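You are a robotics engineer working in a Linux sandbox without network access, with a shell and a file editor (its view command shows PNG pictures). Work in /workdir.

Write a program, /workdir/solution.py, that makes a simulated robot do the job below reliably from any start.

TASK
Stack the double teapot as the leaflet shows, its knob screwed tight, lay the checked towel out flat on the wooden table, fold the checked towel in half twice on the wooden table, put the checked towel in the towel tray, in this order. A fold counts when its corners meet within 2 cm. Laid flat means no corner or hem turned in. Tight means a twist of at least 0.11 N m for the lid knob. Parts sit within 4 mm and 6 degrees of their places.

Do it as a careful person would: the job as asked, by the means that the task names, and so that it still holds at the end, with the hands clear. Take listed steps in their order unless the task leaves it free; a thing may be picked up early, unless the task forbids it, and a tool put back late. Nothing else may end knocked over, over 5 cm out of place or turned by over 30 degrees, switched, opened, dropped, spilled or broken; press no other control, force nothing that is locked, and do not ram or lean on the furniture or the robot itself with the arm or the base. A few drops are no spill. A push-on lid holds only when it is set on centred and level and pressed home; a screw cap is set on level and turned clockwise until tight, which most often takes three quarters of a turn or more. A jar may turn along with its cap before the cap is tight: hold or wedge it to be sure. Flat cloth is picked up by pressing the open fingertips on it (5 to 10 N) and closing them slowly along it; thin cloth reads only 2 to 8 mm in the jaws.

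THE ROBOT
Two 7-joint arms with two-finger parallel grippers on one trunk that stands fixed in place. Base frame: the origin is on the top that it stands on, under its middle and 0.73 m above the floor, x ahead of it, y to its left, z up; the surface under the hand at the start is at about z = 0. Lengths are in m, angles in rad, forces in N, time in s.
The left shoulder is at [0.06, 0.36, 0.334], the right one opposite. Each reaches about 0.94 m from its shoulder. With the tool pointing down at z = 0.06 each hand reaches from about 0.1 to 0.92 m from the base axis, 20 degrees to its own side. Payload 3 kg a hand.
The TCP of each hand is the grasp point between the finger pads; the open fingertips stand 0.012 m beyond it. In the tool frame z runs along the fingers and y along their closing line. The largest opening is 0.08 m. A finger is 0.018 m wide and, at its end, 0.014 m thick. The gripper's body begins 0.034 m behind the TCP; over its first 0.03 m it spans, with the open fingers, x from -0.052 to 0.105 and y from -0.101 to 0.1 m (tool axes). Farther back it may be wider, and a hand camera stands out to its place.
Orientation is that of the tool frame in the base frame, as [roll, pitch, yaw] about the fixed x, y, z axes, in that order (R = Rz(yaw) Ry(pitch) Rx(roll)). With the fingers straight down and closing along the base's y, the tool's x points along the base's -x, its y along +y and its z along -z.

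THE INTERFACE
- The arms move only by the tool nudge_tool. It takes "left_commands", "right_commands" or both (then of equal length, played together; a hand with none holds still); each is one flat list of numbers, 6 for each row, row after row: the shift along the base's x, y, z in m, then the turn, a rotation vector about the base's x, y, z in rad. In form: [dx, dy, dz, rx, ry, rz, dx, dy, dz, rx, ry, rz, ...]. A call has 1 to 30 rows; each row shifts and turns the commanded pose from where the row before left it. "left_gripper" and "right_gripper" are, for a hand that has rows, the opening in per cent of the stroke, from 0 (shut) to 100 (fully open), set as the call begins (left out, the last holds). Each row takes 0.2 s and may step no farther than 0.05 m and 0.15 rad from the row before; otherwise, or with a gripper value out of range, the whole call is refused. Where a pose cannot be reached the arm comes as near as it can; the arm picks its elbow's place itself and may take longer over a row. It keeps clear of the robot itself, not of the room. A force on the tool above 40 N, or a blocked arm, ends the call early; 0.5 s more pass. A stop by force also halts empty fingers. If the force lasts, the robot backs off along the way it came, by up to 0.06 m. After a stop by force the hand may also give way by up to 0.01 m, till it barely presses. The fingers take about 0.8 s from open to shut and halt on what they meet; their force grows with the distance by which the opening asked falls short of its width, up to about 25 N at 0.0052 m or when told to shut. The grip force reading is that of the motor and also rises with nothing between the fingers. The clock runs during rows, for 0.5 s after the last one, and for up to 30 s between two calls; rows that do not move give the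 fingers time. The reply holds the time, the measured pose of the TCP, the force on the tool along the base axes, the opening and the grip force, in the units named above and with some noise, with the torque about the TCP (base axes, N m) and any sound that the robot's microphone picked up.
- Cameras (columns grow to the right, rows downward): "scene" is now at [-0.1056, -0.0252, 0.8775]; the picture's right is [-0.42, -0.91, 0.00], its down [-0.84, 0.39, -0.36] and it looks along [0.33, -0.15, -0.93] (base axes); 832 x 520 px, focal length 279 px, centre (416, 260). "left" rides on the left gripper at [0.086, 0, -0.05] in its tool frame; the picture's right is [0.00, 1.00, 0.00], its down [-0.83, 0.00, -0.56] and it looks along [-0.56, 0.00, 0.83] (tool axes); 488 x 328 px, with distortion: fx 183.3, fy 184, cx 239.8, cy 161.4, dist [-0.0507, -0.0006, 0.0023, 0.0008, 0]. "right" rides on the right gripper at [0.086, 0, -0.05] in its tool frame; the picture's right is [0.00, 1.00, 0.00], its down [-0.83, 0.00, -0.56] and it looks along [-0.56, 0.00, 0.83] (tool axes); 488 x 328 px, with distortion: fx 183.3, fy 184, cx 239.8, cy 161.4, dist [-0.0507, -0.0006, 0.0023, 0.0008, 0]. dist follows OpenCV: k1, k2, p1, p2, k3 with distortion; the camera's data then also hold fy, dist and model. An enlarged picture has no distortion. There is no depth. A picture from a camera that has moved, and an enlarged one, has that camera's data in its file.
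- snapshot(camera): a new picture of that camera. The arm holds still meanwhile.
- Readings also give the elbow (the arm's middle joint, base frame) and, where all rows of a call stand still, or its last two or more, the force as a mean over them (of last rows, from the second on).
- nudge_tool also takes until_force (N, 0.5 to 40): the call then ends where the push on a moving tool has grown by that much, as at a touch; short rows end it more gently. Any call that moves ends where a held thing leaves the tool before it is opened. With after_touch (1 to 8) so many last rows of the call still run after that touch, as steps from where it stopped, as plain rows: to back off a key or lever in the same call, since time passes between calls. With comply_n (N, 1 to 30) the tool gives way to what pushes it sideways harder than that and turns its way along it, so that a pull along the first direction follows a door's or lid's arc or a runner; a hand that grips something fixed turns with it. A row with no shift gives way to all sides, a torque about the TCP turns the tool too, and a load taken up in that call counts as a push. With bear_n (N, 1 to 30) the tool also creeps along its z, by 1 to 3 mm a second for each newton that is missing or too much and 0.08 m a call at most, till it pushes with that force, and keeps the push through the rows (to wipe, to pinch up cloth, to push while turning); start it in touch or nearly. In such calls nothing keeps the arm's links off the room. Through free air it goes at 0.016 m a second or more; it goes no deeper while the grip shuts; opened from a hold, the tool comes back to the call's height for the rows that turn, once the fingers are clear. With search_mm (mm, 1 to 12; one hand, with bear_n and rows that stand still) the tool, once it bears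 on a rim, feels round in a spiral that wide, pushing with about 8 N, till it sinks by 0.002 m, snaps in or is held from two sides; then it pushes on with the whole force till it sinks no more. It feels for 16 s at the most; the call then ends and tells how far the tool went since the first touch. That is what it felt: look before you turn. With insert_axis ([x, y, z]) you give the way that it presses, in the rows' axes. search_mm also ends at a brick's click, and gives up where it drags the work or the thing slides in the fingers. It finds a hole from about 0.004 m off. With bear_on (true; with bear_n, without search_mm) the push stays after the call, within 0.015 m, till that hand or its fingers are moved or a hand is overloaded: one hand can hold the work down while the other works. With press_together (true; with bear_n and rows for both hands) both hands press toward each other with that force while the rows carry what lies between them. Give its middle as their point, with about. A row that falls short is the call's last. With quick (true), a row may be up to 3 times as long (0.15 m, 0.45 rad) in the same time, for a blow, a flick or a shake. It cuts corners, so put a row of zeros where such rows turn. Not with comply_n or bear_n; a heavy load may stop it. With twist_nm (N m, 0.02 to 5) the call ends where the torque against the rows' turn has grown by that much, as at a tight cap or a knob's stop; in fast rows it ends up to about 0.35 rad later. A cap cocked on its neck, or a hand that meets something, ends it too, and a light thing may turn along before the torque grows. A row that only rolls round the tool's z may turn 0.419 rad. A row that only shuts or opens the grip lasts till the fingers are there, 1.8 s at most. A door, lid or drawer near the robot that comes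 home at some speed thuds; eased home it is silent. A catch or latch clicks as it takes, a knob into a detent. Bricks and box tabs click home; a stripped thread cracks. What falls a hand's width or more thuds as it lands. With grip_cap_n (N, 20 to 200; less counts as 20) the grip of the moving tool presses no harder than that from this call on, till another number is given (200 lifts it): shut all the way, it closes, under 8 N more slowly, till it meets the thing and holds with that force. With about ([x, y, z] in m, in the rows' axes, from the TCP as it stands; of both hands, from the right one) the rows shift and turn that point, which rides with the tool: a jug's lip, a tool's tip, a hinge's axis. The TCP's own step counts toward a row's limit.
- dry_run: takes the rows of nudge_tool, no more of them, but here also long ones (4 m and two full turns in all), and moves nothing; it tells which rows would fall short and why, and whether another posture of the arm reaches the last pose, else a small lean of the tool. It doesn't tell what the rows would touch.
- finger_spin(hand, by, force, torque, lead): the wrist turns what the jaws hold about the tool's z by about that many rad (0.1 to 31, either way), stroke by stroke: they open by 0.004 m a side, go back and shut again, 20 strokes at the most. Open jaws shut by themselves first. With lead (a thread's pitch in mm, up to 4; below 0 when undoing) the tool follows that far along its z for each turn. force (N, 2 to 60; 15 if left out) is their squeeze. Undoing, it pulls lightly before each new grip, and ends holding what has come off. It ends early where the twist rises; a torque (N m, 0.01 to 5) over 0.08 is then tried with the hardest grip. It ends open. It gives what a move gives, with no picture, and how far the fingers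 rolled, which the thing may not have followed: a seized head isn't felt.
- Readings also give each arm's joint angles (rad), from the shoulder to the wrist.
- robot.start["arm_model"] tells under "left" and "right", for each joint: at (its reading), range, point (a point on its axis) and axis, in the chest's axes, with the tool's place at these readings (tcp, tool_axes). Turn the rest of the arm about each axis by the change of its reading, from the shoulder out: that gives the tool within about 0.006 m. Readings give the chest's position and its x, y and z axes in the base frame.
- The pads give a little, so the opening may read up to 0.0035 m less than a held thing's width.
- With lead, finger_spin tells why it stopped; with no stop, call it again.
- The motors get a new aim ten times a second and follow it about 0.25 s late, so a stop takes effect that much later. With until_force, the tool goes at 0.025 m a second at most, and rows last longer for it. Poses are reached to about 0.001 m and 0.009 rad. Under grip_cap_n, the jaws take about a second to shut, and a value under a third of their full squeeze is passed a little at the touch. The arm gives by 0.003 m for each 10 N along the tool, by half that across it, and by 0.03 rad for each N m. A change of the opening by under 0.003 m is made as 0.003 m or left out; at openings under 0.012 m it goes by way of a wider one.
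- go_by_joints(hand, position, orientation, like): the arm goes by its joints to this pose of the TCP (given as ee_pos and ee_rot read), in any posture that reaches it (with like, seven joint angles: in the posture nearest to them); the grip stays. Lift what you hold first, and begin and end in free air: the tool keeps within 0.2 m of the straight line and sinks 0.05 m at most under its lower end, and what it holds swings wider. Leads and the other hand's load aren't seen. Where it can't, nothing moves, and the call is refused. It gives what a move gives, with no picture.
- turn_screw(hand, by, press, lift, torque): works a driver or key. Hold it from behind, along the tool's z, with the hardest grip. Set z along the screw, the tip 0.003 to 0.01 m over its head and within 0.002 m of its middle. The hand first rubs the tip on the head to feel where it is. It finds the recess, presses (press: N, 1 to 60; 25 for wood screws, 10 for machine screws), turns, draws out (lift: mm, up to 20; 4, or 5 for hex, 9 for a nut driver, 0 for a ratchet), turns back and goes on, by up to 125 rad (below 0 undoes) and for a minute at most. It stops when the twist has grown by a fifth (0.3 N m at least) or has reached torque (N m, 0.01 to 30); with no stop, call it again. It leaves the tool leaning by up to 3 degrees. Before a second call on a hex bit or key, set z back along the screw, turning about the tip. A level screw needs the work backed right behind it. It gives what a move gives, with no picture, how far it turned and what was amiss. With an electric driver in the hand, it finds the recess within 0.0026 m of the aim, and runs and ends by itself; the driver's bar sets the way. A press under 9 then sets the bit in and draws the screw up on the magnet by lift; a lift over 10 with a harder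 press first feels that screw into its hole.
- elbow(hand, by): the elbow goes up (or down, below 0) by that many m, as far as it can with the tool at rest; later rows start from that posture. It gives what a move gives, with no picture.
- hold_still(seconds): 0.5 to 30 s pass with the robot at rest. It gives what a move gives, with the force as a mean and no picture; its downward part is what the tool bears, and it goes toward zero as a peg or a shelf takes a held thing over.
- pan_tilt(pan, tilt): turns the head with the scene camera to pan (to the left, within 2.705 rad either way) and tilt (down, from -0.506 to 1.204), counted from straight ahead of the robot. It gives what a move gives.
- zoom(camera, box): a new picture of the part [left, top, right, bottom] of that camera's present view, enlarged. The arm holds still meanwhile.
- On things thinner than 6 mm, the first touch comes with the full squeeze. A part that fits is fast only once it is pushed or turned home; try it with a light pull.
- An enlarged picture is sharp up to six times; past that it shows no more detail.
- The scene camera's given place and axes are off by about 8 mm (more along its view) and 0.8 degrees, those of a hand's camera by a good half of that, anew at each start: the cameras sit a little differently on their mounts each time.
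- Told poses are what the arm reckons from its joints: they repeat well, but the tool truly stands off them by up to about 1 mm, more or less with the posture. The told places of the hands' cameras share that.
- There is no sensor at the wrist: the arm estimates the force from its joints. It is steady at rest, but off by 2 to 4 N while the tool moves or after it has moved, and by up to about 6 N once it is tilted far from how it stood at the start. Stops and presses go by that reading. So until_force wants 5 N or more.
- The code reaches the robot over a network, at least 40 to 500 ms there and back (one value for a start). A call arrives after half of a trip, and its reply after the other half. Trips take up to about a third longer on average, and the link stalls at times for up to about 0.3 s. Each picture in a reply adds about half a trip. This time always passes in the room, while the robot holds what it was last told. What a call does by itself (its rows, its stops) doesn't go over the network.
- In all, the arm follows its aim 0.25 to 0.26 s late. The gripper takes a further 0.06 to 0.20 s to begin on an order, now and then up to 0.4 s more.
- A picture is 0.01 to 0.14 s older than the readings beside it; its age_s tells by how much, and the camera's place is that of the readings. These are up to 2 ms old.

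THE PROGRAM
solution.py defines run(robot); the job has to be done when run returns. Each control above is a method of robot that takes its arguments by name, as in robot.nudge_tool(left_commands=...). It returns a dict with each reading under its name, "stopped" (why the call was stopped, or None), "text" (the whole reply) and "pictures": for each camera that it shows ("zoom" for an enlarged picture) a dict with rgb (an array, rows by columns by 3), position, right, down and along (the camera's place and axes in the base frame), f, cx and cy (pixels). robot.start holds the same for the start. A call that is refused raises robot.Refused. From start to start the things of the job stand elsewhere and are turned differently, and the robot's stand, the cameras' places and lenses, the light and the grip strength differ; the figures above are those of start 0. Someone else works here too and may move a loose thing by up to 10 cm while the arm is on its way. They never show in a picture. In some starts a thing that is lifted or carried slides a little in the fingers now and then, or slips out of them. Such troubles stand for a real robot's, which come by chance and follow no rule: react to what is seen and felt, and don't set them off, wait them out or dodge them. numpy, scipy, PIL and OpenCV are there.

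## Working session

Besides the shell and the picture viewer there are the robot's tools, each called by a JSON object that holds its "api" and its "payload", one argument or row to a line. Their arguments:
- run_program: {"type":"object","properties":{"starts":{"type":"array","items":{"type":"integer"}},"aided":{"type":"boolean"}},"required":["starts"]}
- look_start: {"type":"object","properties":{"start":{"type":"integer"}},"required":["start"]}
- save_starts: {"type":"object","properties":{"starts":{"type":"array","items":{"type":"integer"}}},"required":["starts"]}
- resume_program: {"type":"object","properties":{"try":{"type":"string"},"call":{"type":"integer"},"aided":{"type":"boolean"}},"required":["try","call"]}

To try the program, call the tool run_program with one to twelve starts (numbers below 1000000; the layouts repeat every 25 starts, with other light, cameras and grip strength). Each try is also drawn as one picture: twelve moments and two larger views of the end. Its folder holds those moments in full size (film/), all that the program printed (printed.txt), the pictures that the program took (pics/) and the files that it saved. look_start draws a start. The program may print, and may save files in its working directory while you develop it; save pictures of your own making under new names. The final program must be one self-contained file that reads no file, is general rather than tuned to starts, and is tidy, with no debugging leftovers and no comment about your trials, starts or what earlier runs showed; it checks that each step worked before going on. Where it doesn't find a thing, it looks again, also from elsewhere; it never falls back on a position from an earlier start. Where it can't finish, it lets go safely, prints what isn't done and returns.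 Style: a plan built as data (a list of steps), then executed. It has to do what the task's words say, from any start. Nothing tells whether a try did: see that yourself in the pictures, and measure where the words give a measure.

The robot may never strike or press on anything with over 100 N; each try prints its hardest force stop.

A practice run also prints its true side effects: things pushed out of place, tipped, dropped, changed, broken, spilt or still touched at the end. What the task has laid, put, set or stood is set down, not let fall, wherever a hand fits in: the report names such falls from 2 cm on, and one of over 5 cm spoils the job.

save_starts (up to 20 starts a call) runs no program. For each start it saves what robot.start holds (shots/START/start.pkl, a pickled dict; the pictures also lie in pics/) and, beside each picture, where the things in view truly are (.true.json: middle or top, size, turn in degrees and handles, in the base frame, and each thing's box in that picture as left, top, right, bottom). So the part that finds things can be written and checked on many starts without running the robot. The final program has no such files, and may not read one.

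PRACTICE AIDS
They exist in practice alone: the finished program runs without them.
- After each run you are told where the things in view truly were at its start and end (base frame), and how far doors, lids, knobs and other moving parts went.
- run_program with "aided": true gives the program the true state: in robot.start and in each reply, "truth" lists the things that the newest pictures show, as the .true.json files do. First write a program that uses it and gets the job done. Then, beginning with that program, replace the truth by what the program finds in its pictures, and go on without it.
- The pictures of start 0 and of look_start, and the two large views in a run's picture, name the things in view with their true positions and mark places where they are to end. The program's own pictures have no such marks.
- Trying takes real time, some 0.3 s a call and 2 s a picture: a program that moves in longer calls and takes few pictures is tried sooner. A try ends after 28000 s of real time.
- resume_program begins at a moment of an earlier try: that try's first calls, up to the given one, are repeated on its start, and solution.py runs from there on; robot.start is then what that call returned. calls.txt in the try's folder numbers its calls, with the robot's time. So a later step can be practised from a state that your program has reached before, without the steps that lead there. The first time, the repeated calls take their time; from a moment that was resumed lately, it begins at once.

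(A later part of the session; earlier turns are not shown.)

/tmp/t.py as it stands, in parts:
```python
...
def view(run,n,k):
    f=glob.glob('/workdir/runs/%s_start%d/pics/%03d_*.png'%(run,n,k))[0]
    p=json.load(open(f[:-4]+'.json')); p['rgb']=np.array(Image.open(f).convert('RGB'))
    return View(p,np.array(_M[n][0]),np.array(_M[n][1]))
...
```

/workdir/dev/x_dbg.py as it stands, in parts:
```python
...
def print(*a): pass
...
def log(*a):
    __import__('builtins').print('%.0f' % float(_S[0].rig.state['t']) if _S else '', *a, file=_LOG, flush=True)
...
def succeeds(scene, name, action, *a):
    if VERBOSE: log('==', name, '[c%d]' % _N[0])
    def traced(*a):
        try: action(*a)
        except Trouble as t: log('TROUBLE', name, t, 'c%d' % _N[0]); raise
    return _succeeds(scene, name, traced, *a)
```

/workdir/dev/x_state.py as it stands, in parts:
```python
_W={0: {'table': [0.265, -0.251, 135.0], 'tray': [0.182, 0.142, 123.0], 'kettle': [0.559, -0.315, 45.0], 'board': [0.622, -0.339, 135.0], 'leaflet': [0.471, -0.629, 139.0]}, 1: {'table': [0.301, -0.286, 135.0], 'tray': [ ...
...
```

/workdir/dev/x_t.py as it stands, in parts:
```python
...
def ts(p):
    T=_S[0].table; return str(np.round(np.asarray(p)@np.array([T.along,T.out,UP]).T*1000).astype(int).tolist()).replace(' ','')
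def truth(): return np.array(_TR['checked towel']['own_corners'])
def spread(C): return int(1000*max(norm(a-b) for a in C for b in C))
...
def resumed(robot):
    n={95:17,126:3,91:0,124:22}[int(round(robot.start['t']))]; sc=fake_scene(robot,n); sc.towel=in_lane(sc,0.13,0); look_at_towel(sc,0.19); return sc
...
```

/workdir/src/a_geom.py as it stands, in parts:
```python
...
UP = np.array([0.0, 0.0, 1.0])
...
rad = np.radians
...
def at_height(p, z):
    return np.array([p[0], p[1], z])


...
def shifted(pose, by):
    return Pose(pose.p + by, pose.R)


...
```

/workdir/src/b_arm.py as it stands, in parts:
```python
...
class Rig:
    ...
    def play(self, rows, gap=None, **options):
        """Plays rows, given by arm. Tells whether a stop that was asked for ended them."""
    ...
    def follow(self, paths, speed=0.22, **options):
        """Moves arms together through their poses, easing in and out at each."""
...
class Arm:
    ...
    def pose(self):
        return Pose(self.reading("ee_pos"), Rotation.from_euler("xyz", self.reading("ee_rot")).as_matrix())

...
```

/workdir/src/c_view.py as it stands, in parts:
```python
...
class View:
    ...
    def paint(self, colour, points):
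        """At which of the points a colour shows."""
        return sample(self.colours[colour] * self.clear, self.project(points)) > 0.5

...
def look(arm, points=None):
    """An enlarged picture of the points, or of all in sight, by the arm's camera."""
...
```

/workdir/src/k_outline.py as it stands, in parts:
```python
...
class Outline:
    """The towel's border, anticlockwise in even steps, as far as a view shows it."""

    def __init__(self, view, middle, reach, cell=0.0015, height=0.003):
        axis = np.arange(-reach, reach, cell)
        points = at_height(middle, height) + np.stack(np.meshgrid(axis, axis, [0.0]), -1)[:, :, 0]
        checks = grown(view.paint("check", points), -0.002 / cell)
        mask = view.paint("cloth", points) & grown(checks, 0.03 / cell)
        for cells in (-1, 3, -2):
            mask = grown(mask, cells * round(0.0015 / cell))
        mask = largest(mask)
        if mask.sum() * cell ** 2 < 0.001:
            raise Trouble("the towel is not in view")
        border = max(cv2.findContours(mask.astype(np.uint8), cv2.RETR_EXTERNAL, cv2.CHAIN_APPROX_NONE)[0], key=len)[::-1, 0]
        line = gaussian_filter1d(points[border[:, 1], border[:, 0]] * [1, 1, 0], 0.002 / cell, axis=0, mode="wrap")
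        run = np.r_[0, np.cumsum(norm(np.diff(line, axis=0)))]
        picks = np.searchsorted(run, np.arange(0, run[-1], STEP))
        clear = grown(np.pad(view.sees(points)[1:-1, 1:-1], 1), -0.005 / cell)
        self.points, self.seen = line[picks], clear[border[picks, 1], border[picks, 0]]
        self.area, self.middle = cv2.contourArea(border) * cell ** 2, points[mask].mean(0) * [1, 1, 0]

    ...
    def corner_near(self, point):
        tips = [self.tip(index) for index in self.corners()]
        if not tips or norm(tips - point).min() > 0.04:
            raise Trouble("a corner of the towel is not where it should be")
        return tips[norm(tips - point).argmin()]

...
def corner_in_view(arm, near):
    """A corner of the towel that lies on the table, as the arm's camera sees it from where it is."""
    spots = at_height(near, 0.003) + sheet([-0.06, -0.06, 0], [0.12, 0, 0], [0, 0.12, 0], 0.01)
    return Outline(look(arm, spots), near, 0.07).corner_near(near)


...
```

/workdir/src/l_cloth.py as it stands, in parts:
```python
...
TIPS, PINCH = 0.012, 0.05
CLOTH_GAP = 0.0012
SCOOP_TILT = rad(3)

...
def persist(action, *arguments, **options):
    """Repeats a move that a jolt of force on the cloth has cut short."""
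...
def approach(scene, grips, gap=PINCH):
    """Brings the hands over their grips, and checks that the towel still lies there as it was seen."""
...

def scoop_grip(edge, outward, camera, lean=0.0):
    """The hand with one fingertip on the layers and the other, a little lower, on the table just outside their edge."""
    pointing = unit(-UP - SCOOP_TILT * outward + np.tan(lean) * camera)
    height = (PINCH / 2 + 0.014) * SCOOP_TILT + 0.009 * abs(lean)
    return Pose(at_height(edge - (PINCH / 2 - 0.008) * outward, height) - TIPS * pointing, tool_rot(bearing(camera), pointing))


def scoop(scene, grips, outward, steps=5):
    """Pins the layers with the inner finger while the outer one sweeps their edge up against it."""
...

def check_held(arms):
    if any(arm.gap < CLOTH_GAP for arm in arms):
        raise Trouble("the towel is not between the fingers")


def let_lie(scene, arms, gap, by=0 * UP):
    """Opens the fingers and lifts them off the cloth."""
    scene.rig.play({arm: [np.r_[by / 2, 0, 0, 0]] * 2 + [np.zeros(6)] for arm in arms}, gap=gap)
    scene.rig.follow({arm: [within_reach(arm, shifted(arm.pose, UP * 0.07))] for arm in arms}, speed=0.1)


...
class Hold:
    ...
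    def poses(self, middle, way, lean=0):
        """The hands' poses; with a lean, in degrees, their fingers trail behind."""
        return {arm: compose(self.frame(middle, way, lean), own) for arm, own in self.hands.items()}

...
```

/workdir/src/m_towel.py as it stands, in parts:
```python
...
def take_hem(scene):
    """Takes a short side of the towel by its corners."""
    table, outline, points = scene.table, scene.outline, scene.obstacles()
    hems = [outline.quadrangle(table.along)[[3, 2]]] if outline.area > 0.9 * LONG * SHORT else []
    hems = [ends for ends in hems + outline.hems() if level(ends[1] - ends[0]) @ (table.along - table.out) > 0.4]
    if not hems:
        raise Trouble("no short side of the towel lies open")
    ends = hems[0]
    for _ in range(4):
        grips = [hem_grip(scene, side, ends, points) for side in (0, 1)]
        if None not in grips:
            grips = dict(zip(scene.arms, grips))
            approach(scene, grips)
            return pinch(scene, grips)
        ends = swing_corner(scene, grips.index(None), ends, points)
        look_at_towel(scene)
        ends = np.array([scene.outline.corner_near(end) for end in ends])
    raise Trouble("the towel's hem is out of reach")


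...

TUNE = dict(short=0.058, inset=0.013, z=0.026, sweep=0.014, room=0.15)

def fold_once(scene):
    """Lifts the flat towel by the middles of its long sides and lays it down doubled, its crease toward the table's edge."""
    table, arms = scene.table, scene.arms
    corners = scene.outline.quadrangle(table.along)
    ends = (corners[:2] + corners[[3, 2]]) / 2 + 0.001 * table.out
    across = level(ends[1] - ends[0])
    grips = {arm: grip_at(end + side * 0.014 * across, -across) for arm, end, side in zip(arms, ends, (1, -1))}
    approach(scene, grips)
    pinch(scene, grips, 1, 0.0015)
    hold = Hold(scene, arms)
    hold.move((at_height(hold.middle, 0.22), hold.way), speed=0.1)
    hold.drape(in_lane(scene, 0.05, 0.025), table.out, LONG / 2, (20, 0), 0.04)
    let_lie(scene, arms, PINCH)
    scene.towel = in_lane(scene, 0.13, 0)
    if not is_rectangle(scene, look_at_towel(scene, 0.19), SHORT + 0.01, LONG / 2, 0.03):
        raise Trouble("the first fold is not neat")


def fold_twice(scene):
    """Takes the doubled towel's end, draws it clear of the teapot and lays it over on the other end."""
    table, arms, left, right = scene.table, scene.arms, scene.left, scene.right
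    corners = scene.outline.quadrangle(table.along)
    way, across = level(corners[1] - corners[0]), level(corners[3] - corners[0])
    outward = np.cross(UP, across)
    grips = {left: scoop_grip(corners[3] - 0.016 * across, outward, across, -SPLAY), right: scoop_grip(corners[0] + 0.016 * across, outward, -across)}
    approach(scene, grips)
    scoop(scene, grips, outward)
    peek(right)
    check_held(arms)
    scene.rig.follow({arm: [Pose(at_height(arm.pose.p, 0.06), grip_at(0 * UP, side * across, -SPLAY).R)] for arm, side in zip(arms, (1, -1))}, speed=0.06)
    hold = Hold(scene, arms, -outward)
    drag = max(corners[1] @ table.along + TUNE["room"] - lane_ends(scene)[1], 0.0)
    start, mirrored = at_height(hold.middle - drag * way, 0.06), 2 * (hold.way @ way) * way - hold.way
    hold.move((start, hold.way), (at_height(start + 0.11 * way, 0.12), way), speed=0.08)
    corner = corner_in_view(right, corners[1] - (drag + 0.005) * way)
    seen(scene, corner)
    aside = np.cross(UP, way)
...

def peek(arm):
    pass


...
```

View /workdir/pics/m0.png

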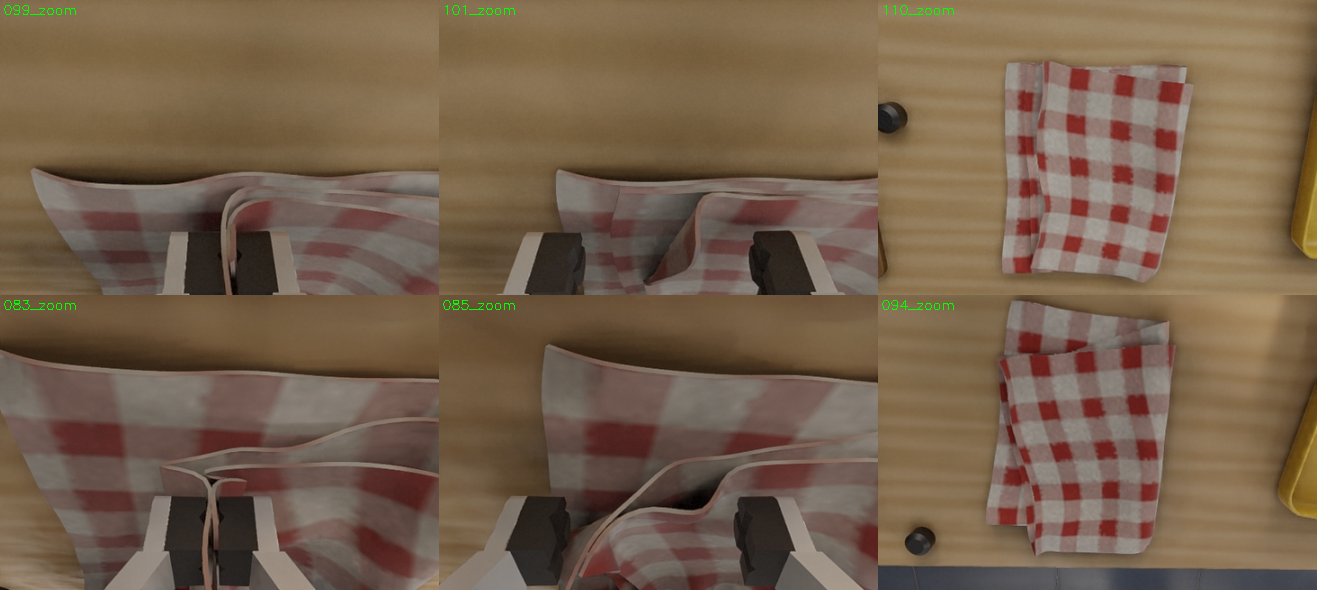

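```bash
cd /workdir && python - <<'E'
import re
p='src/k_outline.py'; s=open(p).read()
s=s.replace('def __init__(self, view, middle, reach, cell=0.0015, height=0.003):','def __init__(self, view, middle, reach, colour="cloth", cell=0.0015, height=0.003):')
s=s.replace('mask = view.paint("cloth", points) & grown','mask = view.paint(colour, points) & grown')
s=s.replace('return Outline(look(arm, spots), near, 0.07).corner_near(near)','return Outline(look(arm, spots), near, 0.07, "cool").corner_near(near)')
open(p,'w').write(s)
p='src/m_towel.py'; s=open(p).read()
a=s.index('    peek(right)\n    scene.rig.play({arm: [np.r_[way * PINCH / 8'); b=s.index('    let_lie(scene, arms, PINCH)\n    scene.towel = at_height(end - 0.02')
s=s[:a]+'''    stage(scene, "end")
    scene.rig.play({arm: [np.r_[way * PINCH / 8, 0, 0, 0]] * 4 for arm in arms}, gap=PINCH)
    stage(scene, "open")
    for height in TUNE["sweep"]:
        low = at_height(end, TIPS + height)
        scene.rig.follow({arm: [hold.poses(at_height(low, z) + (PINCH / 2 - 0.005) * way, mirrored)[arm] for z in (0.03, low[2])] for arm in arms}, speed=0.05)
        persist(scene.rig.follow, {arm: [pose] for arm, pose in hold.poses(low + (TUNE["short"] + PINCH / 2 + 0.02) * way, mirrored).items()}, speed=0.05)
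        scene.rig.follow({arm: [shifted(arm.pose, 0.02 * UP)] for arm in arms})
        stage(scene, "swept %s" % height)
'''+s[b:]
s=s.replace('TUNE = dict(short=0.058, inset=0.013, z=0.026, sweep=0.014, room=0.15)','TUNE = dict(short=0.04, inset=0.013, z=0.026, sweep=(0.014, 0.011, 0.009), room=0.15)')
s=s.replace('def peek(arm):','def stage(scene, label):\n    pass\n\n\ndef peek(arm):')
open(p,'w').write(s)
E
cat >> dev/x_t.py <<'E'
def stage(sc,label):
    peek(sc.right)
    if 'checked towel' in _TR: C=truth(); log('  ',label,spread(C),ts(C-sc.corner),'tcp',ts(sc.right.pose.p-sc.corner))
E
cat > dev/x_e.py <<'E'
def run(robot):
    sc=resumed(robot)
    succeeds(sc,'fold2',fold_twice)
E
./mx
```

```text
(no output)
```

{"api": "resume_program", "payload": {
  "try": "048_start22",
  "call": 57,
  "aided": true
}}

```text
start 22: the program ran to its end; ended at 189 s after 44 calls; force stops 2, the hardest at 40 N; side effects: none; picture: runs/067_start22/film.png
truly, at the start (base frame, m): enamel kettle middle [0.57, -0.386, 0.06], turned 46.0 degrees; enamel teapot middle [0.658, -0.515, 0.05], turned 46.0 degrees; tea strainer middle [0.864, -0.374, 0.028], turned 30.0 degrees; teapot lid middle [0.727, -0.338, 0.03], turned 136.0 degrees; knob collar middle [0.816, -0.602, 0.004], turned 1.0 degrees; lid knob middle [0.605, -0.183, 0.01], turned 104.0 degrees; checked towel middle [0.352, -0.211, 0.01], its own corners [[0.537, -0.18, 0.001], [0.318, -0.013, 0.001], [0.351, -0.219, 0.013], [0.37, -0.415, 0.002]], 60% lying open; wooden table top [0.265, -0.322, 0.0], turned 135.0 degrees; towel tray top [0.175, 0.12, 0.004], turned 137.0 degrees; teapot leaflet middle [0.481, -0.71, 0.133], turned 143.0 degrees
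truly, at the end (base frame, m): enamel kettle middle [0.57, -0.386, 0.06], turned 46.0 degrees; enamel teapot middle [0.658, -0.515, 0.05], turned 46.0 degrees; tea strainer middle [0.864, -0.374, 0.028], turned 30.0 degrees; teapot lid middle [0.727, -0.338, 0.03], turned 136.0 degrees; knob collar middle [0.816, -0.602, 0.004], turned 1.0 degrees; lid knob middle [0.605, -0.183, 0.01], turned 104.0 degrees; checked towel middle [0.423, -0.114, 0.004], its own corners [[0.4, -0.226, 0.016], [0.413, -0.23, 0.004], [0.406, -0.233, 0.001], [0.405, -0.221, 0.001]], 27% lying open; wooden table top [0.265, -0.322, 0.0], turned 135.0 degrees; towel tray top [0.175, 0.12, 0.004], turned 137.0 degrees
```

{"api": "resume_program", "payload": {
  "try": "048_start0",
  "call": 39,
  "aided": true
}}

```text
start 0: the program ran to its end; ended at 153 s after 43 calls; force stops 0; side effects: none; picture: runs/068_start0/film.png
truly, at the start (base frame, m): enamel kettle middle [0.559, -0.315, 0.06], turned 45.0 degrees; enamel teapot middle [0.643, -0.446, 0.05], turned 45.0 degrees; tea strainer middle [0.757, -0.478, 0.028], turned 127.0 degrees; teapot lid middle [0.852, -0.378, 0.02], turned 0.0 degrees; knob collar middle [0.612, -0.112, 0.004], turned 166.0 degrees; lid knob middle [0.751, -0.333, 0.02], turned -158.0 degrees; checked towel middle [0.356, -0.076, 0.01], its own corners [[0.54, -0.034, 0.001], [0.321, 0.109, 0.019], [0.355, -0.083, 0.014], [0.387, -0.279, 0.002]], 59% lying open; wooden table top [0.265, -0.251, 0.0], turned 135.0 degrees; towel tray top [0.182, 0.142, 0.004], turned 123.0 degrees; teapot leaflet middle [0.471, -0.629, 0.133], turned 139.0 degrees; drying board middle [0.622, -0.339, 0.005], turned 135.0 degrees
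truly, at the end (base frame, m): enamel kettle middle [0.559, -0.315, 0.06], turned 45.0 degrees; enamel teapot middle [0.643, -0.446, 0.05], turned 45.0 degrees; tea strainer middle [0.757, -0.478, 0.028], turned 127.0 degrees; teapot lid middle [0.852, -0.378, 0.02], turned 0.0 degrees; knob collar middle [0.612, -0.112, 0.004], turned 166.0 degrees; lid knob middle [0.751, -0.333, 0.02], turned -158.0 degrees; checked towel middle [0.45, -0.058, 0.005], its own corners [[0.375, -0.147, 0.017], [0.382, -0.152, 0.004], [0.384, -0.157, 0.002], [0.388, -0.148, 0.001]], 27% lying open; wooden table top [0.265, -0.251, 0.0], turned 135.0 degrees; towel tray top [0.182, 0.142, 0.004], turned 123.0 degrees; towel tray middle [0.182, 0.142, 0.015], turned 123.0 degrees
```

```bash
cd /workdir && ./lg 067; ./lg 068; C=6 dev/last 6 0.5 067 068
```

```text
-- 067_start22
126   see 0.0600 [308 203 305 199] mis 8 c3 F1 [-12,-2,-3] [-9,13,-9] hem [4,-4,-5]
145    call 13 in row 2 (left hand): the held thing left the tool; the commanded pose i [] [0.2791, -0.0814, 0.015]
150   scoop l 5.1 (F3 t2.72) r 3.6 (F4 t-2.90)
155   corner [[-7,-3,5],[-15,7,1]] held [[-1,-9,-12],[-1,-12,14]]
162    end 53 [[-41,4,15],[-40,2,41],[-6,-4,1],[-14,4,1]] tcp [-40,13,27]
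163    open 30 [[-26,-1,21],[-1,4,4],[-4,-3,1],[-13,6,1]] tcp [-15,12,26]
168    swept 0.014 23 [[-18,-1,19],[-1,5,4],[-4,-1,1],[-12,7,1]] tcp [45,13,46]
174    swept 0.011 22 [[-16,0,18],[0,7,4],[-3,0,1],[-12,8,1]] tcp [44,13,43]
180    swept 0.009 18 [[-12,1,16],[0,7,4],[-3,0,1],[-12,8,1]] tcp [45,13,41]
189   see 0.0308 [144 201 151 209] mis 10 c44 F2 18 [[-12,1,16],[0,7,4],[-3,0,1],[-12,8,1]] z19
-- 068_start0
93   see 0.0595 [300 201 307 200] mis 8 c3 F1 [-9,-1,-1] [-6,6,0] hem [1,-2,-2]
115   scoop l 5.6 (F3 t2.95) r 4.0 (F3 t-2.67)
121   corner [[-1,-1,1],[-7,7,1]] held [[-1,-13,-16],[-1,-13,14]]
125    end 56 [[-41,1,11],[-40,0,40],[1,-1,1],[-7,6,1]] tcp [-39,13,26]
127    open 28 [[-21,-3,21],[-4,-1,5],[1,-1,2],[-7,6,1]] tcp [-15,14,27]
131    swept 0.014 23 [[-16,-6,19],[-5,-3,4],[-1,-3,2],[-7,4,1]] tcp [45,12,46]
137    swept 0.011 21 [[-24,-11,17],[-16,-10,4],[-10,-11,2],[-14,-2,1]] tcp [45,13,43]
143    swept 0.009 20 [[-26,-11,17],[-17,-10,4],[-12,-12,2],[-16,-3,1]] tcp [44,13,42]
152   see 0.0303 [144 204 148 205] mis 10 c43 F2 20 [[-26,-11,17],[-17,-10,4],[-12,-12,2],[-16,-3,1]] z19
```

View /workdir/pics/m0.png

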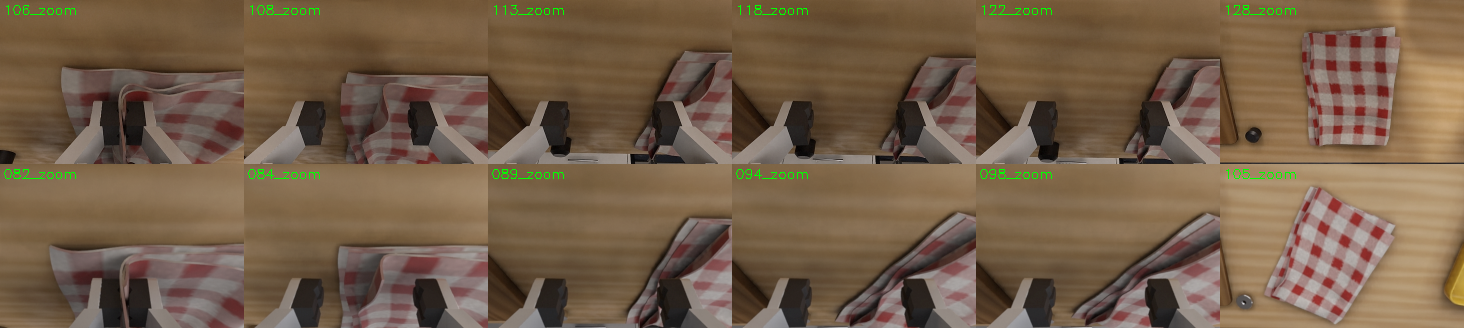

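```bash
cd /workdir && python - <<'E'
p='src/l_cloth.py'; s=open(p).read()
s=s.replace('SCOOP_TILT = rad(3)','SCOOP, SCOOP_TILT = 0.076, rad(2.3)')
a=s.index('def scoop_grip'); b=s.index('def check_held')
s=s[:a]+s[a:b].replace('PINCH','SCOOP')+s[b:]
open(p,'w').write(s)
p='src/m_towel.py'; s=open(p).read()
s=s.replace('''    approach(scene, grips)
    scoop(''','''    approach(scene, grips, SCOOP)
    scoop(''')
s=s.replace('short=0.04, inset=0.013, z=0.026, sweep=(0.014, 0.011, 0.009)','short=0.062, inset=0.013, z=0.026, sweep=(0.016,)')
s=s.replace('''    scene.rig.play({arm: [np.r_[way * PINCH / 8, 0, 0, 0]] * 4 for arm in arms}, gap=PINCH)''','''    scene.rig.play({arm: [np.r_[way * 0.066 / 8, 0, 0, 0]] * 4 for arm in arms}, gap=0.066)''')
s=s.replace('(PINCH / 2 - 0.005) * way, mirrored)[arm] for z in (0.03, low[2])]','0.033 * way, mirrored)[arm] for z in (low[2],)]').replace('(TUNE["short"] + PINCH / 2 + 0.02) * way','(TUNE["short"] + 0.033 + 0.01) * way')
open(p,'w').write(s)
E
./mx
```

```text
(no output)
```

{"api": "resume_program", "payload": {
  "try": "048_start0",
  "call": 39,
  "aided": true
}}

```text
start 0: the program ran to its end; ended at 143 s after 35 calls; force stops 0; side effects: none; picture: runs/069_start0/film.png
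truly, at the start (base frame, m): enamel kettle middle [0.559, -0.315, 0.06], turned 45.0 degrees; enamel teapot middle [0.643, -0.446, 0.05], turned 45.0 degrees; tea strainer middle [0.757, -0.478, 0.028], turned 127.0 degrees; teapot lid middle [0.852, -0.378, 0.02], turned 0.0 degrees; knob collar middle [0.612, -0.112, 0.004], turned 166.0 degrees; lid knob middle [0.751, -0.333, 0.02], turned -158.0 degrees; checked towel middle [0.356, -0.076, 0.01], its own corners [[0.54, -0.034, 0.001], [0.321, 0.109, 0.019], [0.355, -0.083, 0.014], [0.387, -0.279, 0.002]], 59% lying open; wooden table top [0.265, -0.251, 0.0], turned 135.0 degrees; towel tray top [0.182, 0.142, 0.004], turned 123.0 degrees; teapot leaflet middle [0.471, -0.629, 0.133], turned 139.0 degrees; drying board middle [0.622, -0.339, 0.005], turned 135.0 degrees
truly, at the end (base frame, m): enamel kettle middle [0.559, -0.315, 0.06], turned 45.0 degrees; enamel teapot middle [0.643, -0.446, 0.05], turned 45.0 degrees; tea strainer middle [0.757, -0.478, 0.028], turned 127.0 degrees; teapot lid middle [0.852, -0.378, 0.02], turned 0.0 degrees; knob collar middle [0.612, -0.112, 0.004], turned 166.0 degrees; lid knob middle [0.751, -0.333, 0.02], turned -158.0 degrees; checked towel middle [0.42, -0.04, 0.005], its own corners [[0.387, -0.153, 0.006], [0.4, -0.158, 0.005], [0.398, -0.155, 0.002], [0.398, -0.146, 0.001]], 27% lying open; wooden table top [0.265, -0.251, 0.0], turned 135.0 degrees; towel tray top [0.182, 0.142, 0.004], turned 123.0 degrees; towel tray middle [0.182, 0.142, 0.015], turned 123.0 degrees
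```

```bash
cd /workdir && ./lg 069; C=3 dev/last 6 0.7 069
```

```text
-- 069_start0
93   see 0.0595 [300 201 307 200] mis 8 c3 F1 [-9,-1,-1] [-6,6,0] hem [1,-2,-2]
117   scoop l 6.4 (F3 t1.77) r 4.4 (F3 t-2.04)
123   corner [[-1,0,1],[-7,7,1]] held [[0,-14,-15],[-2,-13,-8]]
127    end 65 [[-63,0,11],[-63,2,18],[0,0,1],[-7,7,1]] tcp [-62,15,27]
128    open 62 [[-61,-3,17],[-52,3,15],[0,0,1],[-6,6,1]] tcp [-29,14,27]
133    swept 0.016 13 [[-9,-7,6],[3,-1,5],[0,0,2],[-6,6,1]] tcp [43,11,48]
142   see 0.0308 [147 206 149 211] mis 11 c35 F2 13 [[-9,-7,6],[3,-1,5],[0,0,2],[-6,6,1]] z32
```

View /workdir/pics/m0.png

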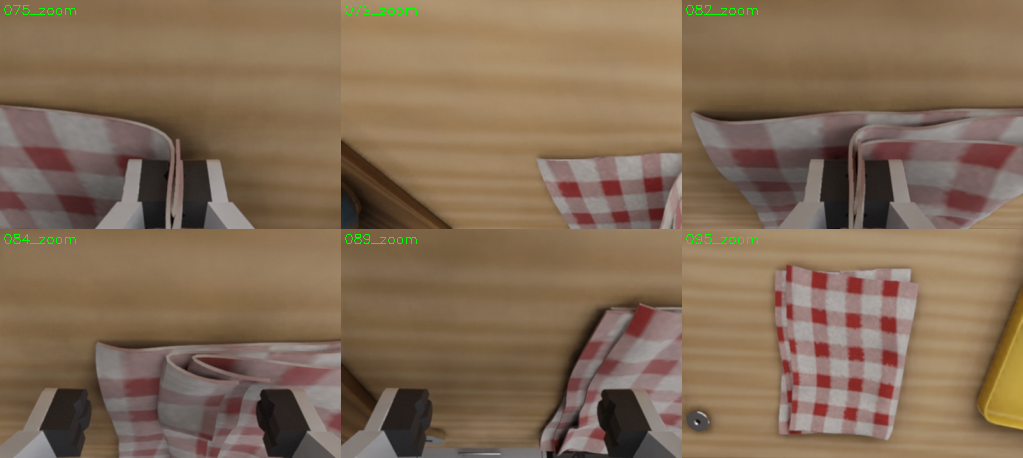

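{"api": "resume_program", "payload": {
  "try": "048_start22",
  "call": 57,
  "aided": true
}}

```text
start 22: the program ran to its end; ended at 179 s after 35 calls; force stops 0; side effects: none; picture: runs/070_start22/film.png
truly, at the start (base frame, m): enamel kettle middle [0.57, -0.386, 0.06], turned 46.0 degrees; enamel teapot middle [0.658, -0.515, 0.05], turned 46.0 degrees; tea strainer middle [0.864, -0.374, 0.028], turned 30.0 degrees; teapot lid middle [0.727, -0.338, 0.03], turned 136.0 degrees; knob collar middle [0.816, -0.602, 0.004], turned 1.0 degrees; lid knob middle [0.605, -0.183, 0.01], turned 104.0 degrees; checked towel middle [0.352, -0.211, 0.01], its own corners [[0.537, -0.18, 0.001], [0.318, -0.013, 0.001], [0.351, -0.219, 0.013], [0.37, -0.415, 0.002]], 60% lying open; wooden table top [0.265, -0.322, 0.0], turned 135.0 degrees; towel tray top [0.175, 0.12, 0.004], turned 137.0 degrees; teapot leaflet middle [0.481, -0.71, 0.133], turned 143.0 degrees
truly, at the end (base frame, m): enamel kettle middle [0.57, -0.386, 0.06], turned 46.0 degrees; enamel teapot middle [0.658, -0.515, 0.05], turned 46.0 degrees; tea strainer middle [0.864, -0.374, 0.028], turned 30.0 degrees; teapot lid middle [0.727, -0.338, 0.03], turned 136.0 degrees; knob collar middle [0.816, -0.602, 0.004], turned 1.0 degrees; lid knob middle [0.605, -0.183, 0.01], turned 104.0 degrees; checked towel middle [0.421, -0.11, 0.004], its own corners [[0.389, -0.225, 0.007], [0.396, -0.224, 0.009], [0.394, -0.225, 0.002], [0.395, -0.214, 0.001]], 27% lying open; wooden table top [0.265, -0.322, 0.0], turned 135.0 degrees; towel tray top [0.175, 0.12, 0.004], turned 137.0 degrees; towel tray middle [0.175, 0.12, 0.015], turned 137.0 degrees
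```

{"api": "resume_program", "payload": {
  "try": "048_start3",
  "call": 51,
  "aided": true
}}

```text
start 3: the program ran to its end; ended at 186 s after 35 calls; force stops 0; side effects: none; picture: runs/071_start3/film.png
truly, at the start (base frame, m): enamel kettle middle [0.605, -0.349, 0.06], turned 44.0 degrees; enamel teapot middle [0.751, -0.553, 0.04], turned -140.0 degrees; tea strainer middle [0.862, -0.429, 0.028], turned 155.0 degrees; teapot lid middle [0.804, -0.262, 0.026], turned -2.0 degrees; knob collar middle [0.852, -0.325, 0.011], turned -171.0 degrees; lid knob middle [0.54, -0.245, 0.01], turned -37.0 degrees; checked towel middle [0.377, -0.12, 0.01], its own corners [[0.563, -0.093, 0.001], [0.346, 0.078, 0.001], [0.375, -0.127, 0.012], [0.392, -0.325, 0.002]], 60% lying open; wooden table top [0.301, -0.286, 0.0], turned 135.0 degrees; towel tray top [0.204, 0.082, 0.004], turned 136.0 degrees; teapot leaflet middle [0.462, -0.656, 0.133], turned 127.0 degrees
truly, at the end (base frame, m): enamel kettle middle [0.605, -0.349, 0.06], turned 44.0 degrees; enamel teapot middle [0.751, -0.553, 0.04], turned -140.0 degrees; tea strainer middle [0.862, -0.429, 0.028], turned 155.0 degrees; teapot lid middle [0.804, -0.262, 0.026], turned -2.0 degrees; knob collar middle [0.852, -0.325, 0.011], turned -171.0 degrees; lid knob middle [0.542, -0.248, 0.01], turned -35.0 degrees; checked towel middle [0.456, -0.082, 0.005], its own corners [[0.419, -0.189, 0.015], [0.43, -0.198, 0.013], [0.431, -0.195, 0.001], [0.428, -0.183, 0.001]], 27% lying open; wooden table top [0.301, -0.286, 0.0], turned 135.0 degrees; towel tray top [0.204, 0.082, 0.004], turned 136.0 degrees; towel tray middle [0.204, 0.082, 0.015], turned 136.0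 degrees
```

{"api": "resume_program", "payload": {
  "try": "048_start17",
  "call": 40,
  "aided": true
}}

```text
start 17: the program ran to its end; ended at 150 s after 35 calls; force stops 0; side effects: none; picture: runs/072_start17/film.png
truly, at the start (base frame, m): enamel kettle middle [0.559, -0.315, 0.06], turned 45.0 degrees; enamel teapot middle [0.643, -0.446, 0.05], turned 45.0 degrees; tea strainer middle [0.81, -0.436, 0.028], turned 46.0 degrees; teapot lid middle [0.711, -0.206, 0.03], turned -113.0 degrees; knob collar middle [0.843, -0.371, 0.004], turned -67.0 degrees; lid knob middle [0.615, -0.077, 0.01], turned 43.0 degrees; checked towel middle [0.365, -0.117, 0.01], its own corners [[0.553, -0.107, 0.001], [0.354, 0.083, 0.001], [0.363, -0.124, 0.013], [0.361, -0.322, 0.002]], 59% lying open; wooden table top [0.265, -0.251, 0.0], turned 135.0 degrees; towel tray top [0.168, 0.143, 0.004], turned 126.0 degrees; teapot leaflet middle [0.456, -0.652, 0.133], turned 125.0 degrees; drying board middle [0.622, -0.339, 0.005], turned 135.0 degrees
truly, at the end (base frame, m): enamel kettle middle [0.559, -0.315, 0.06], turned 45.0 degrees; enamel teapot middle [0.643, -0.446, 0.05], turned 45.0 degrees; tea strainer middle [0.81, -0.436, 0.028], turned 46.0 degrees; teapot lid middle [0.711, -0.206, 0.03], turned -113.0 degrees; knob collar middle [0.843, -0.371, 0.004], turned -67.0 degrees; lid knob middle [0.615, -0.077, 0.01], turned 43.0 degrees; checked towel middle [0.413, -0.042, 0.005], its own corners [[0.371, -0.143, 0.021], [0.386, -0.158, 0.004], [0.388, -0.162, 0.001], [0.395, -0.149, 0.001]], 28% lying open; wooden table top [0.265, -0.251, 0.0], turned 135.0 degrees; towel tray top [0.168, 0.143, 0.004], turned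 126.0 degrees; towel tray middle [0.168, 0.143, 0.015], turned 126.0 degrees
```

```bash
cd /workdir; for r in 070 071 072; do ./lg $r; done; C=4 dev/last 4 0.6 070 071 072
```

```text
-- 070_start22
126   see 0.0601 [308 205 306 200] mis 8 c3 F1 [-12,-2,-3] [-9,13,-9] hem [3,-3,-5]
151   scoop l 4.2 (F2 t2.16) r 5.1 (F5 t-2.10)
157   corner [[-5,-3,5],[-12,6,1]] held [[-2,-10,-16],[-2,-13,4]]
162    end 63 [[-62,2,10],[-63,0,30],[-5,-3,4],[-12,6,1]] tcp [-62,13,26]
164    open 59 [[-62,-5,12],[-41,-1,18],[-4,-3,1],[-12,5,1]] tcp [-28,12,26]
169    swept 0.016 13 [[-9,-9,7],[-4,-3,9],[-5,-5,2],[-12,3,1]] tcp [43,13,48]
178   see 0.0303 [146 206 148 205] mis 7 c35 F2 13 [[-9,-9,7],[-4,-3,9],[-5,-5,2],[-12,3,1]] z23
-- 071_start3
128   see 0.0597 [303 204 303 198] mis 8 c3 F1 [-12,-1,-2] [-11,6,1] hem [3,-3,-2]
156   scoop l 4.7 (F4 t1.94) r 5.1 (F4 t-2.38)
162   corner [[-1,2,1],[-11,8,2]] held [[-2,-9,-15],[-2,-11,-8]]
167    end 65 [[-63,5,11],[-64,3,18],[-1,1,1],[-11,8,2]] tcp [-62,14,26]
169    open 61 [[-57,-1,25],[-51,0,19],[-1,1,1],[-11,7,1]] tcp [-29,14,26]
174    swept 0.016 19 [[-14,-3,15],[1,-2,13],[-1,1,1],[-11,7,1]] tcp [43,13,48]
185   see 0.0308 [148 205 144 209] mis 8 c35 F2 19 [[-14,-3,15],[1,-2,13],[-1,1,1],[-11,7,1]] z26
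-- 072_start17
97   see 0.0605 [304 225 310 200] mis 19 c3 F1 [-11,-1,-2] [-9,9,0] hem [1,-4,-3]
123   scoop l 3.6 (F3 t2.11) r 3.6 (F4 t-1.98)
129   corner [[-2,0,1],[-5,14,1]] held [[-2,-7,-6],[-10,-10,26]]
134    end 87 [[-63,6,21],[-73,3,52],[-2,1,1],[-5,14,1]] tcp [-61,13,27]
135    open 51 [[-51,0,18],[-29,7,34],[-2,0,1],[-5,14,1]] tcp [-29,13,27]
140    swept 0.016 32 [[-26,2,21],[-5,2,4],[-1,0,1],[-5,14,1]] tcp [43,12,49]
150   see 0.0314 [140 208 156 209] mis 13 c35 F2 32 [[-26,2,21],[-5,2,4],[-1,0,1],[-5,14,1]] z29
```

View /workdir/pics/m0.png

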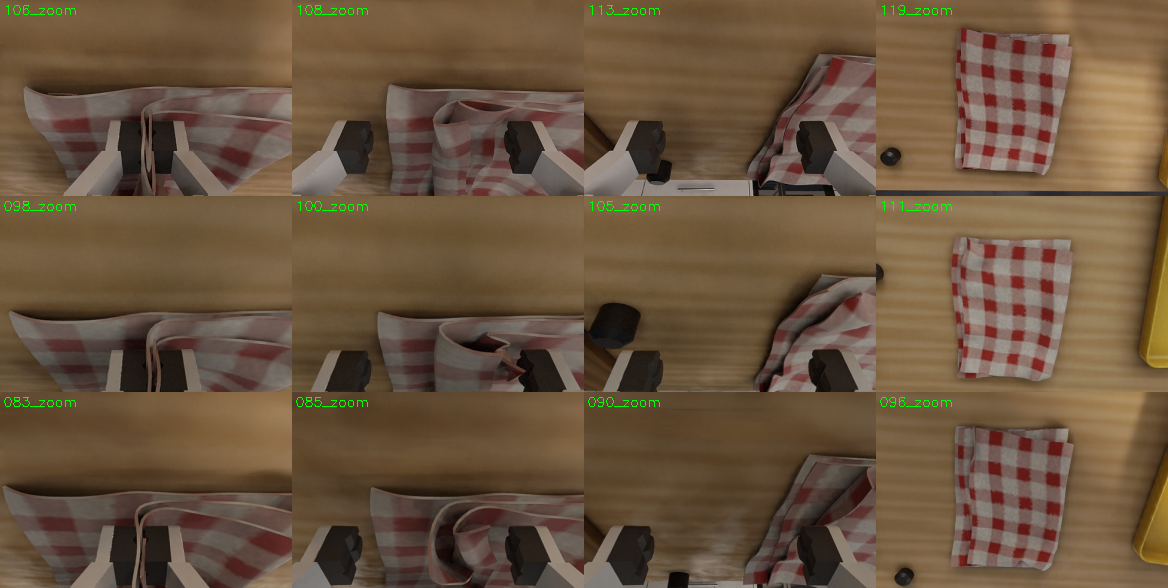

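```bash
cd /workdir; cat src/f_table.py; cat > /tmp/t2.py <<'E'
import numpy as np
exec(open('/workdir/dev/x_state.py').read())
for n,w in _W.items():
    f=np.radians(w['table'][2]-90); out=np.array([np.cos(f),np.sin(f)]); al=np.array([np.sin(f),-np.cos(f)])
    edge=np.array(w['table'][:2])@out+0.395; T=np.array(w['tray'][:2]); k=np.array(w['kettle'][:2])
    print(n,'edge %.3f tray t %.3f s %.3f (back %.3f) yaw %+d kettle t %.3f back %.3f'%(edge,T@al,T@out,edge-T@out,w['tray'][2]-w['table'][2],k@al,edge-k@out))
E
python /tmp/t2.py
```

```text
# ---------------------------------------------------------------- the table

CELL = 0.005
GRID = np.stack(np.meshgrid(np.arange(-0.15, 1.15, CELL), np.arange(-1.1, 0.6, CELL), [0.0]), -1)[:, :, 0]


def painted(views, colour, points=GRID):
    return np.any([view.paint(colour, points) for view in views], axis=0)


def largest(mask):
    _, labels, stats, _ = cv2.connectedComponentsWithStats(mask.astype(np.uint8))
    return labels == 1 + stats[1:, cv2.CC_STAT_AREA].argmax() if len(stats) > 1 else mask


def grown(mask, cells):
    """The mask grown by that many cells, or shrunk if they are below 0."""
    return (cv2.dilate if cells > 0 else cv2.erode)(mask.astype(np.uint8), disc(abs(cells))) > 0


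def filled(mask):
    return cv2.fillConvexPoly(np.zeros(mask.shape, np.uint8), cv2.convexHull(cv2.findNonZero(mask.astype(np.uint8))), 1) > 0


class Table:
    """Its top as far as it was seen, with the directions out (to the front edge) and along (to the right)."""

    def __init__(self, views):
        self.bare = largest(grown(grown(painted(views, "wood"), -1), 1))
        if self.bare.sum() * CELL ** 2 < 0.1:
            raise Trouble("the table is not in view")
        self.top = filled(self.bare)
        rim = GRID[self.bare & grown(~self.bare & painted(views, "cool") & ~grown(self.top, -5), 2)]
        angles = rad(np.arange(-20, 66, 0.5))
        depths = rim @ heading(angles).T
        limits = np.percentile(depths, 95, axis=0)
        index = np.exp(-np.abs(depths - limits) / 0.012).sum(0).argmax()
        self.facing, self.edge = angles[index], np.median(depths[depths[:, index] > limits[index] - 0.025, index]) - CELL / 2
        self.out, self.along = heading(self.facing), heading(self.facing - np.pi / 2)

    def spots(self, middle, reach, every=1):
        points = GRID[::every, ::every][grown(self.top, 2)[::every, ::every]]
        return points[norm((points - middle)[:, :2]) < reach]


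def find_tray(views):
    """The tray's pose, with y along its length, or None unless all of it is in view."""
    points = GRID[largest(grown(grown(painted(views, "yellow", GRID + UP * TRAY_TOP), -1), 1))]
    if len(points) < 100:
        return None
    middle, size, angle = cv2.minAreaRect(points[:, :2].astype(np.float32))
    if np.abs(np.sort(size) - 2 * TRAY_HALF).max() > 0.025:
        return None
    return Pose(at_height(middle, 0), turned(rad(angle) + (size[0] > size[1]) * np.pi / 2))


0 edge 0.405 tray t 0.028 s 0.229 (back 0.176) yaw -12 kettle t 0.618 back 0.232
1 edge 0.406 tray t 0.105 s 0.243 (back 0.163) yaw +4 kettle t 0.668 back 0.234
2 edge 0.605 tray t -0.113 s 0.352 (back 0.253) yaw -25 kettle t 0.524 back 0.209
3 edge 0.406 tray t 0.086 s 0.202 (back 0.203) yaw +1 kettle t 0.675 back 0.225
4 edge 0.405 tray t 0.031 s 0.242 (back 0.163) yaw +11 kettle t 0.634 back 0.223
5 edge 0.405 tray t 0.019 s 0.202 (back 0.203) yaw -2 kettle t 0.618 back 0.232
6 edge 0.405 tray t 0.012 s 0.230 (back 0.175) yaw -15 kettle t 0.618 back 0.232
7 edge 0.405 tray t 0.056 s 0.214 (back 0.191) yaw +0 kettle t 0.618 back 0.232
8 edge 0.405 tray t 0.035 s 0.236 (back 0.169) yaw +4 kettle t 0.618 back 0.232
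9 edge 0.405 tray t -0.008 s 0.240 (back 0.164) yaw -12 kettle t 0.568 back 0.233
10 edge 0.605 tray t -0.058 s 0.362 (back 0.243) yaw -4 kettle t 0.518 back 0.233
11 edge 0.405 tray t 0.045 s 0.231 (back 0.174) yaw -7 kettle t 0.618 back 0.232
12 edge 0.405 tray t -0.017 s 0.221 (back 0.184) yaw -14 kettle t 0.618 back 0.234
13 edge 0.405 tray t -0.006 s 0.221 (back 0.184) yaw +2 kettle t 0.568 back 0.233
14 edge 0.405 tray t 0.016 s 0.239 (back 0.166) yaw +3 kettle t 0.663 back 0.225
15 edge 0.405 tray t 0.007 s 0.236 (back 0.169) yaw +17 kettle t 0.618 back 0.234
16 edge 0.605 tray t -0.110 s 0.418 (back 0.187) yaw +9 kettle t 0.542 back 0.231
17 edge 0.405 tray t 0.018 s 0.220 (back 0.185) yaw -9 kettle t 0.618 back 0.232
18 edge 0.405 tray t -0.015 s 0.204 (back 0.201) yaw -3 kettle t 0.642 back 0.225
19 edge 0.405 tray t -0.020 s 0.233 (back 0.172) yaw +6 kettle t 0.670 back 0.230
20 edge 0.405 tray t -0.011 s 0.201 (back 0.204) yaw +1 kettle t 0.618 back 0.234
21 edge 0.405 tray t 0.008 s 0.225 (back 0.180) yaw +10 kettle t 0.618 back 0.234
22 edge 0.355 tray t 0.039 s 0.209 (back 0.146) yaw +2 kettle t 0.676 back 0.225
23 edge 0.405 tray t 0.005 s 0.213 (back 0.192) yaw -6 kettle t 0.618 back 0.232
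24 edge 0.605 tray t -0.083 s 0.370 (back 0.235) yaw +6 kettle t 0.518 back 0.233
```

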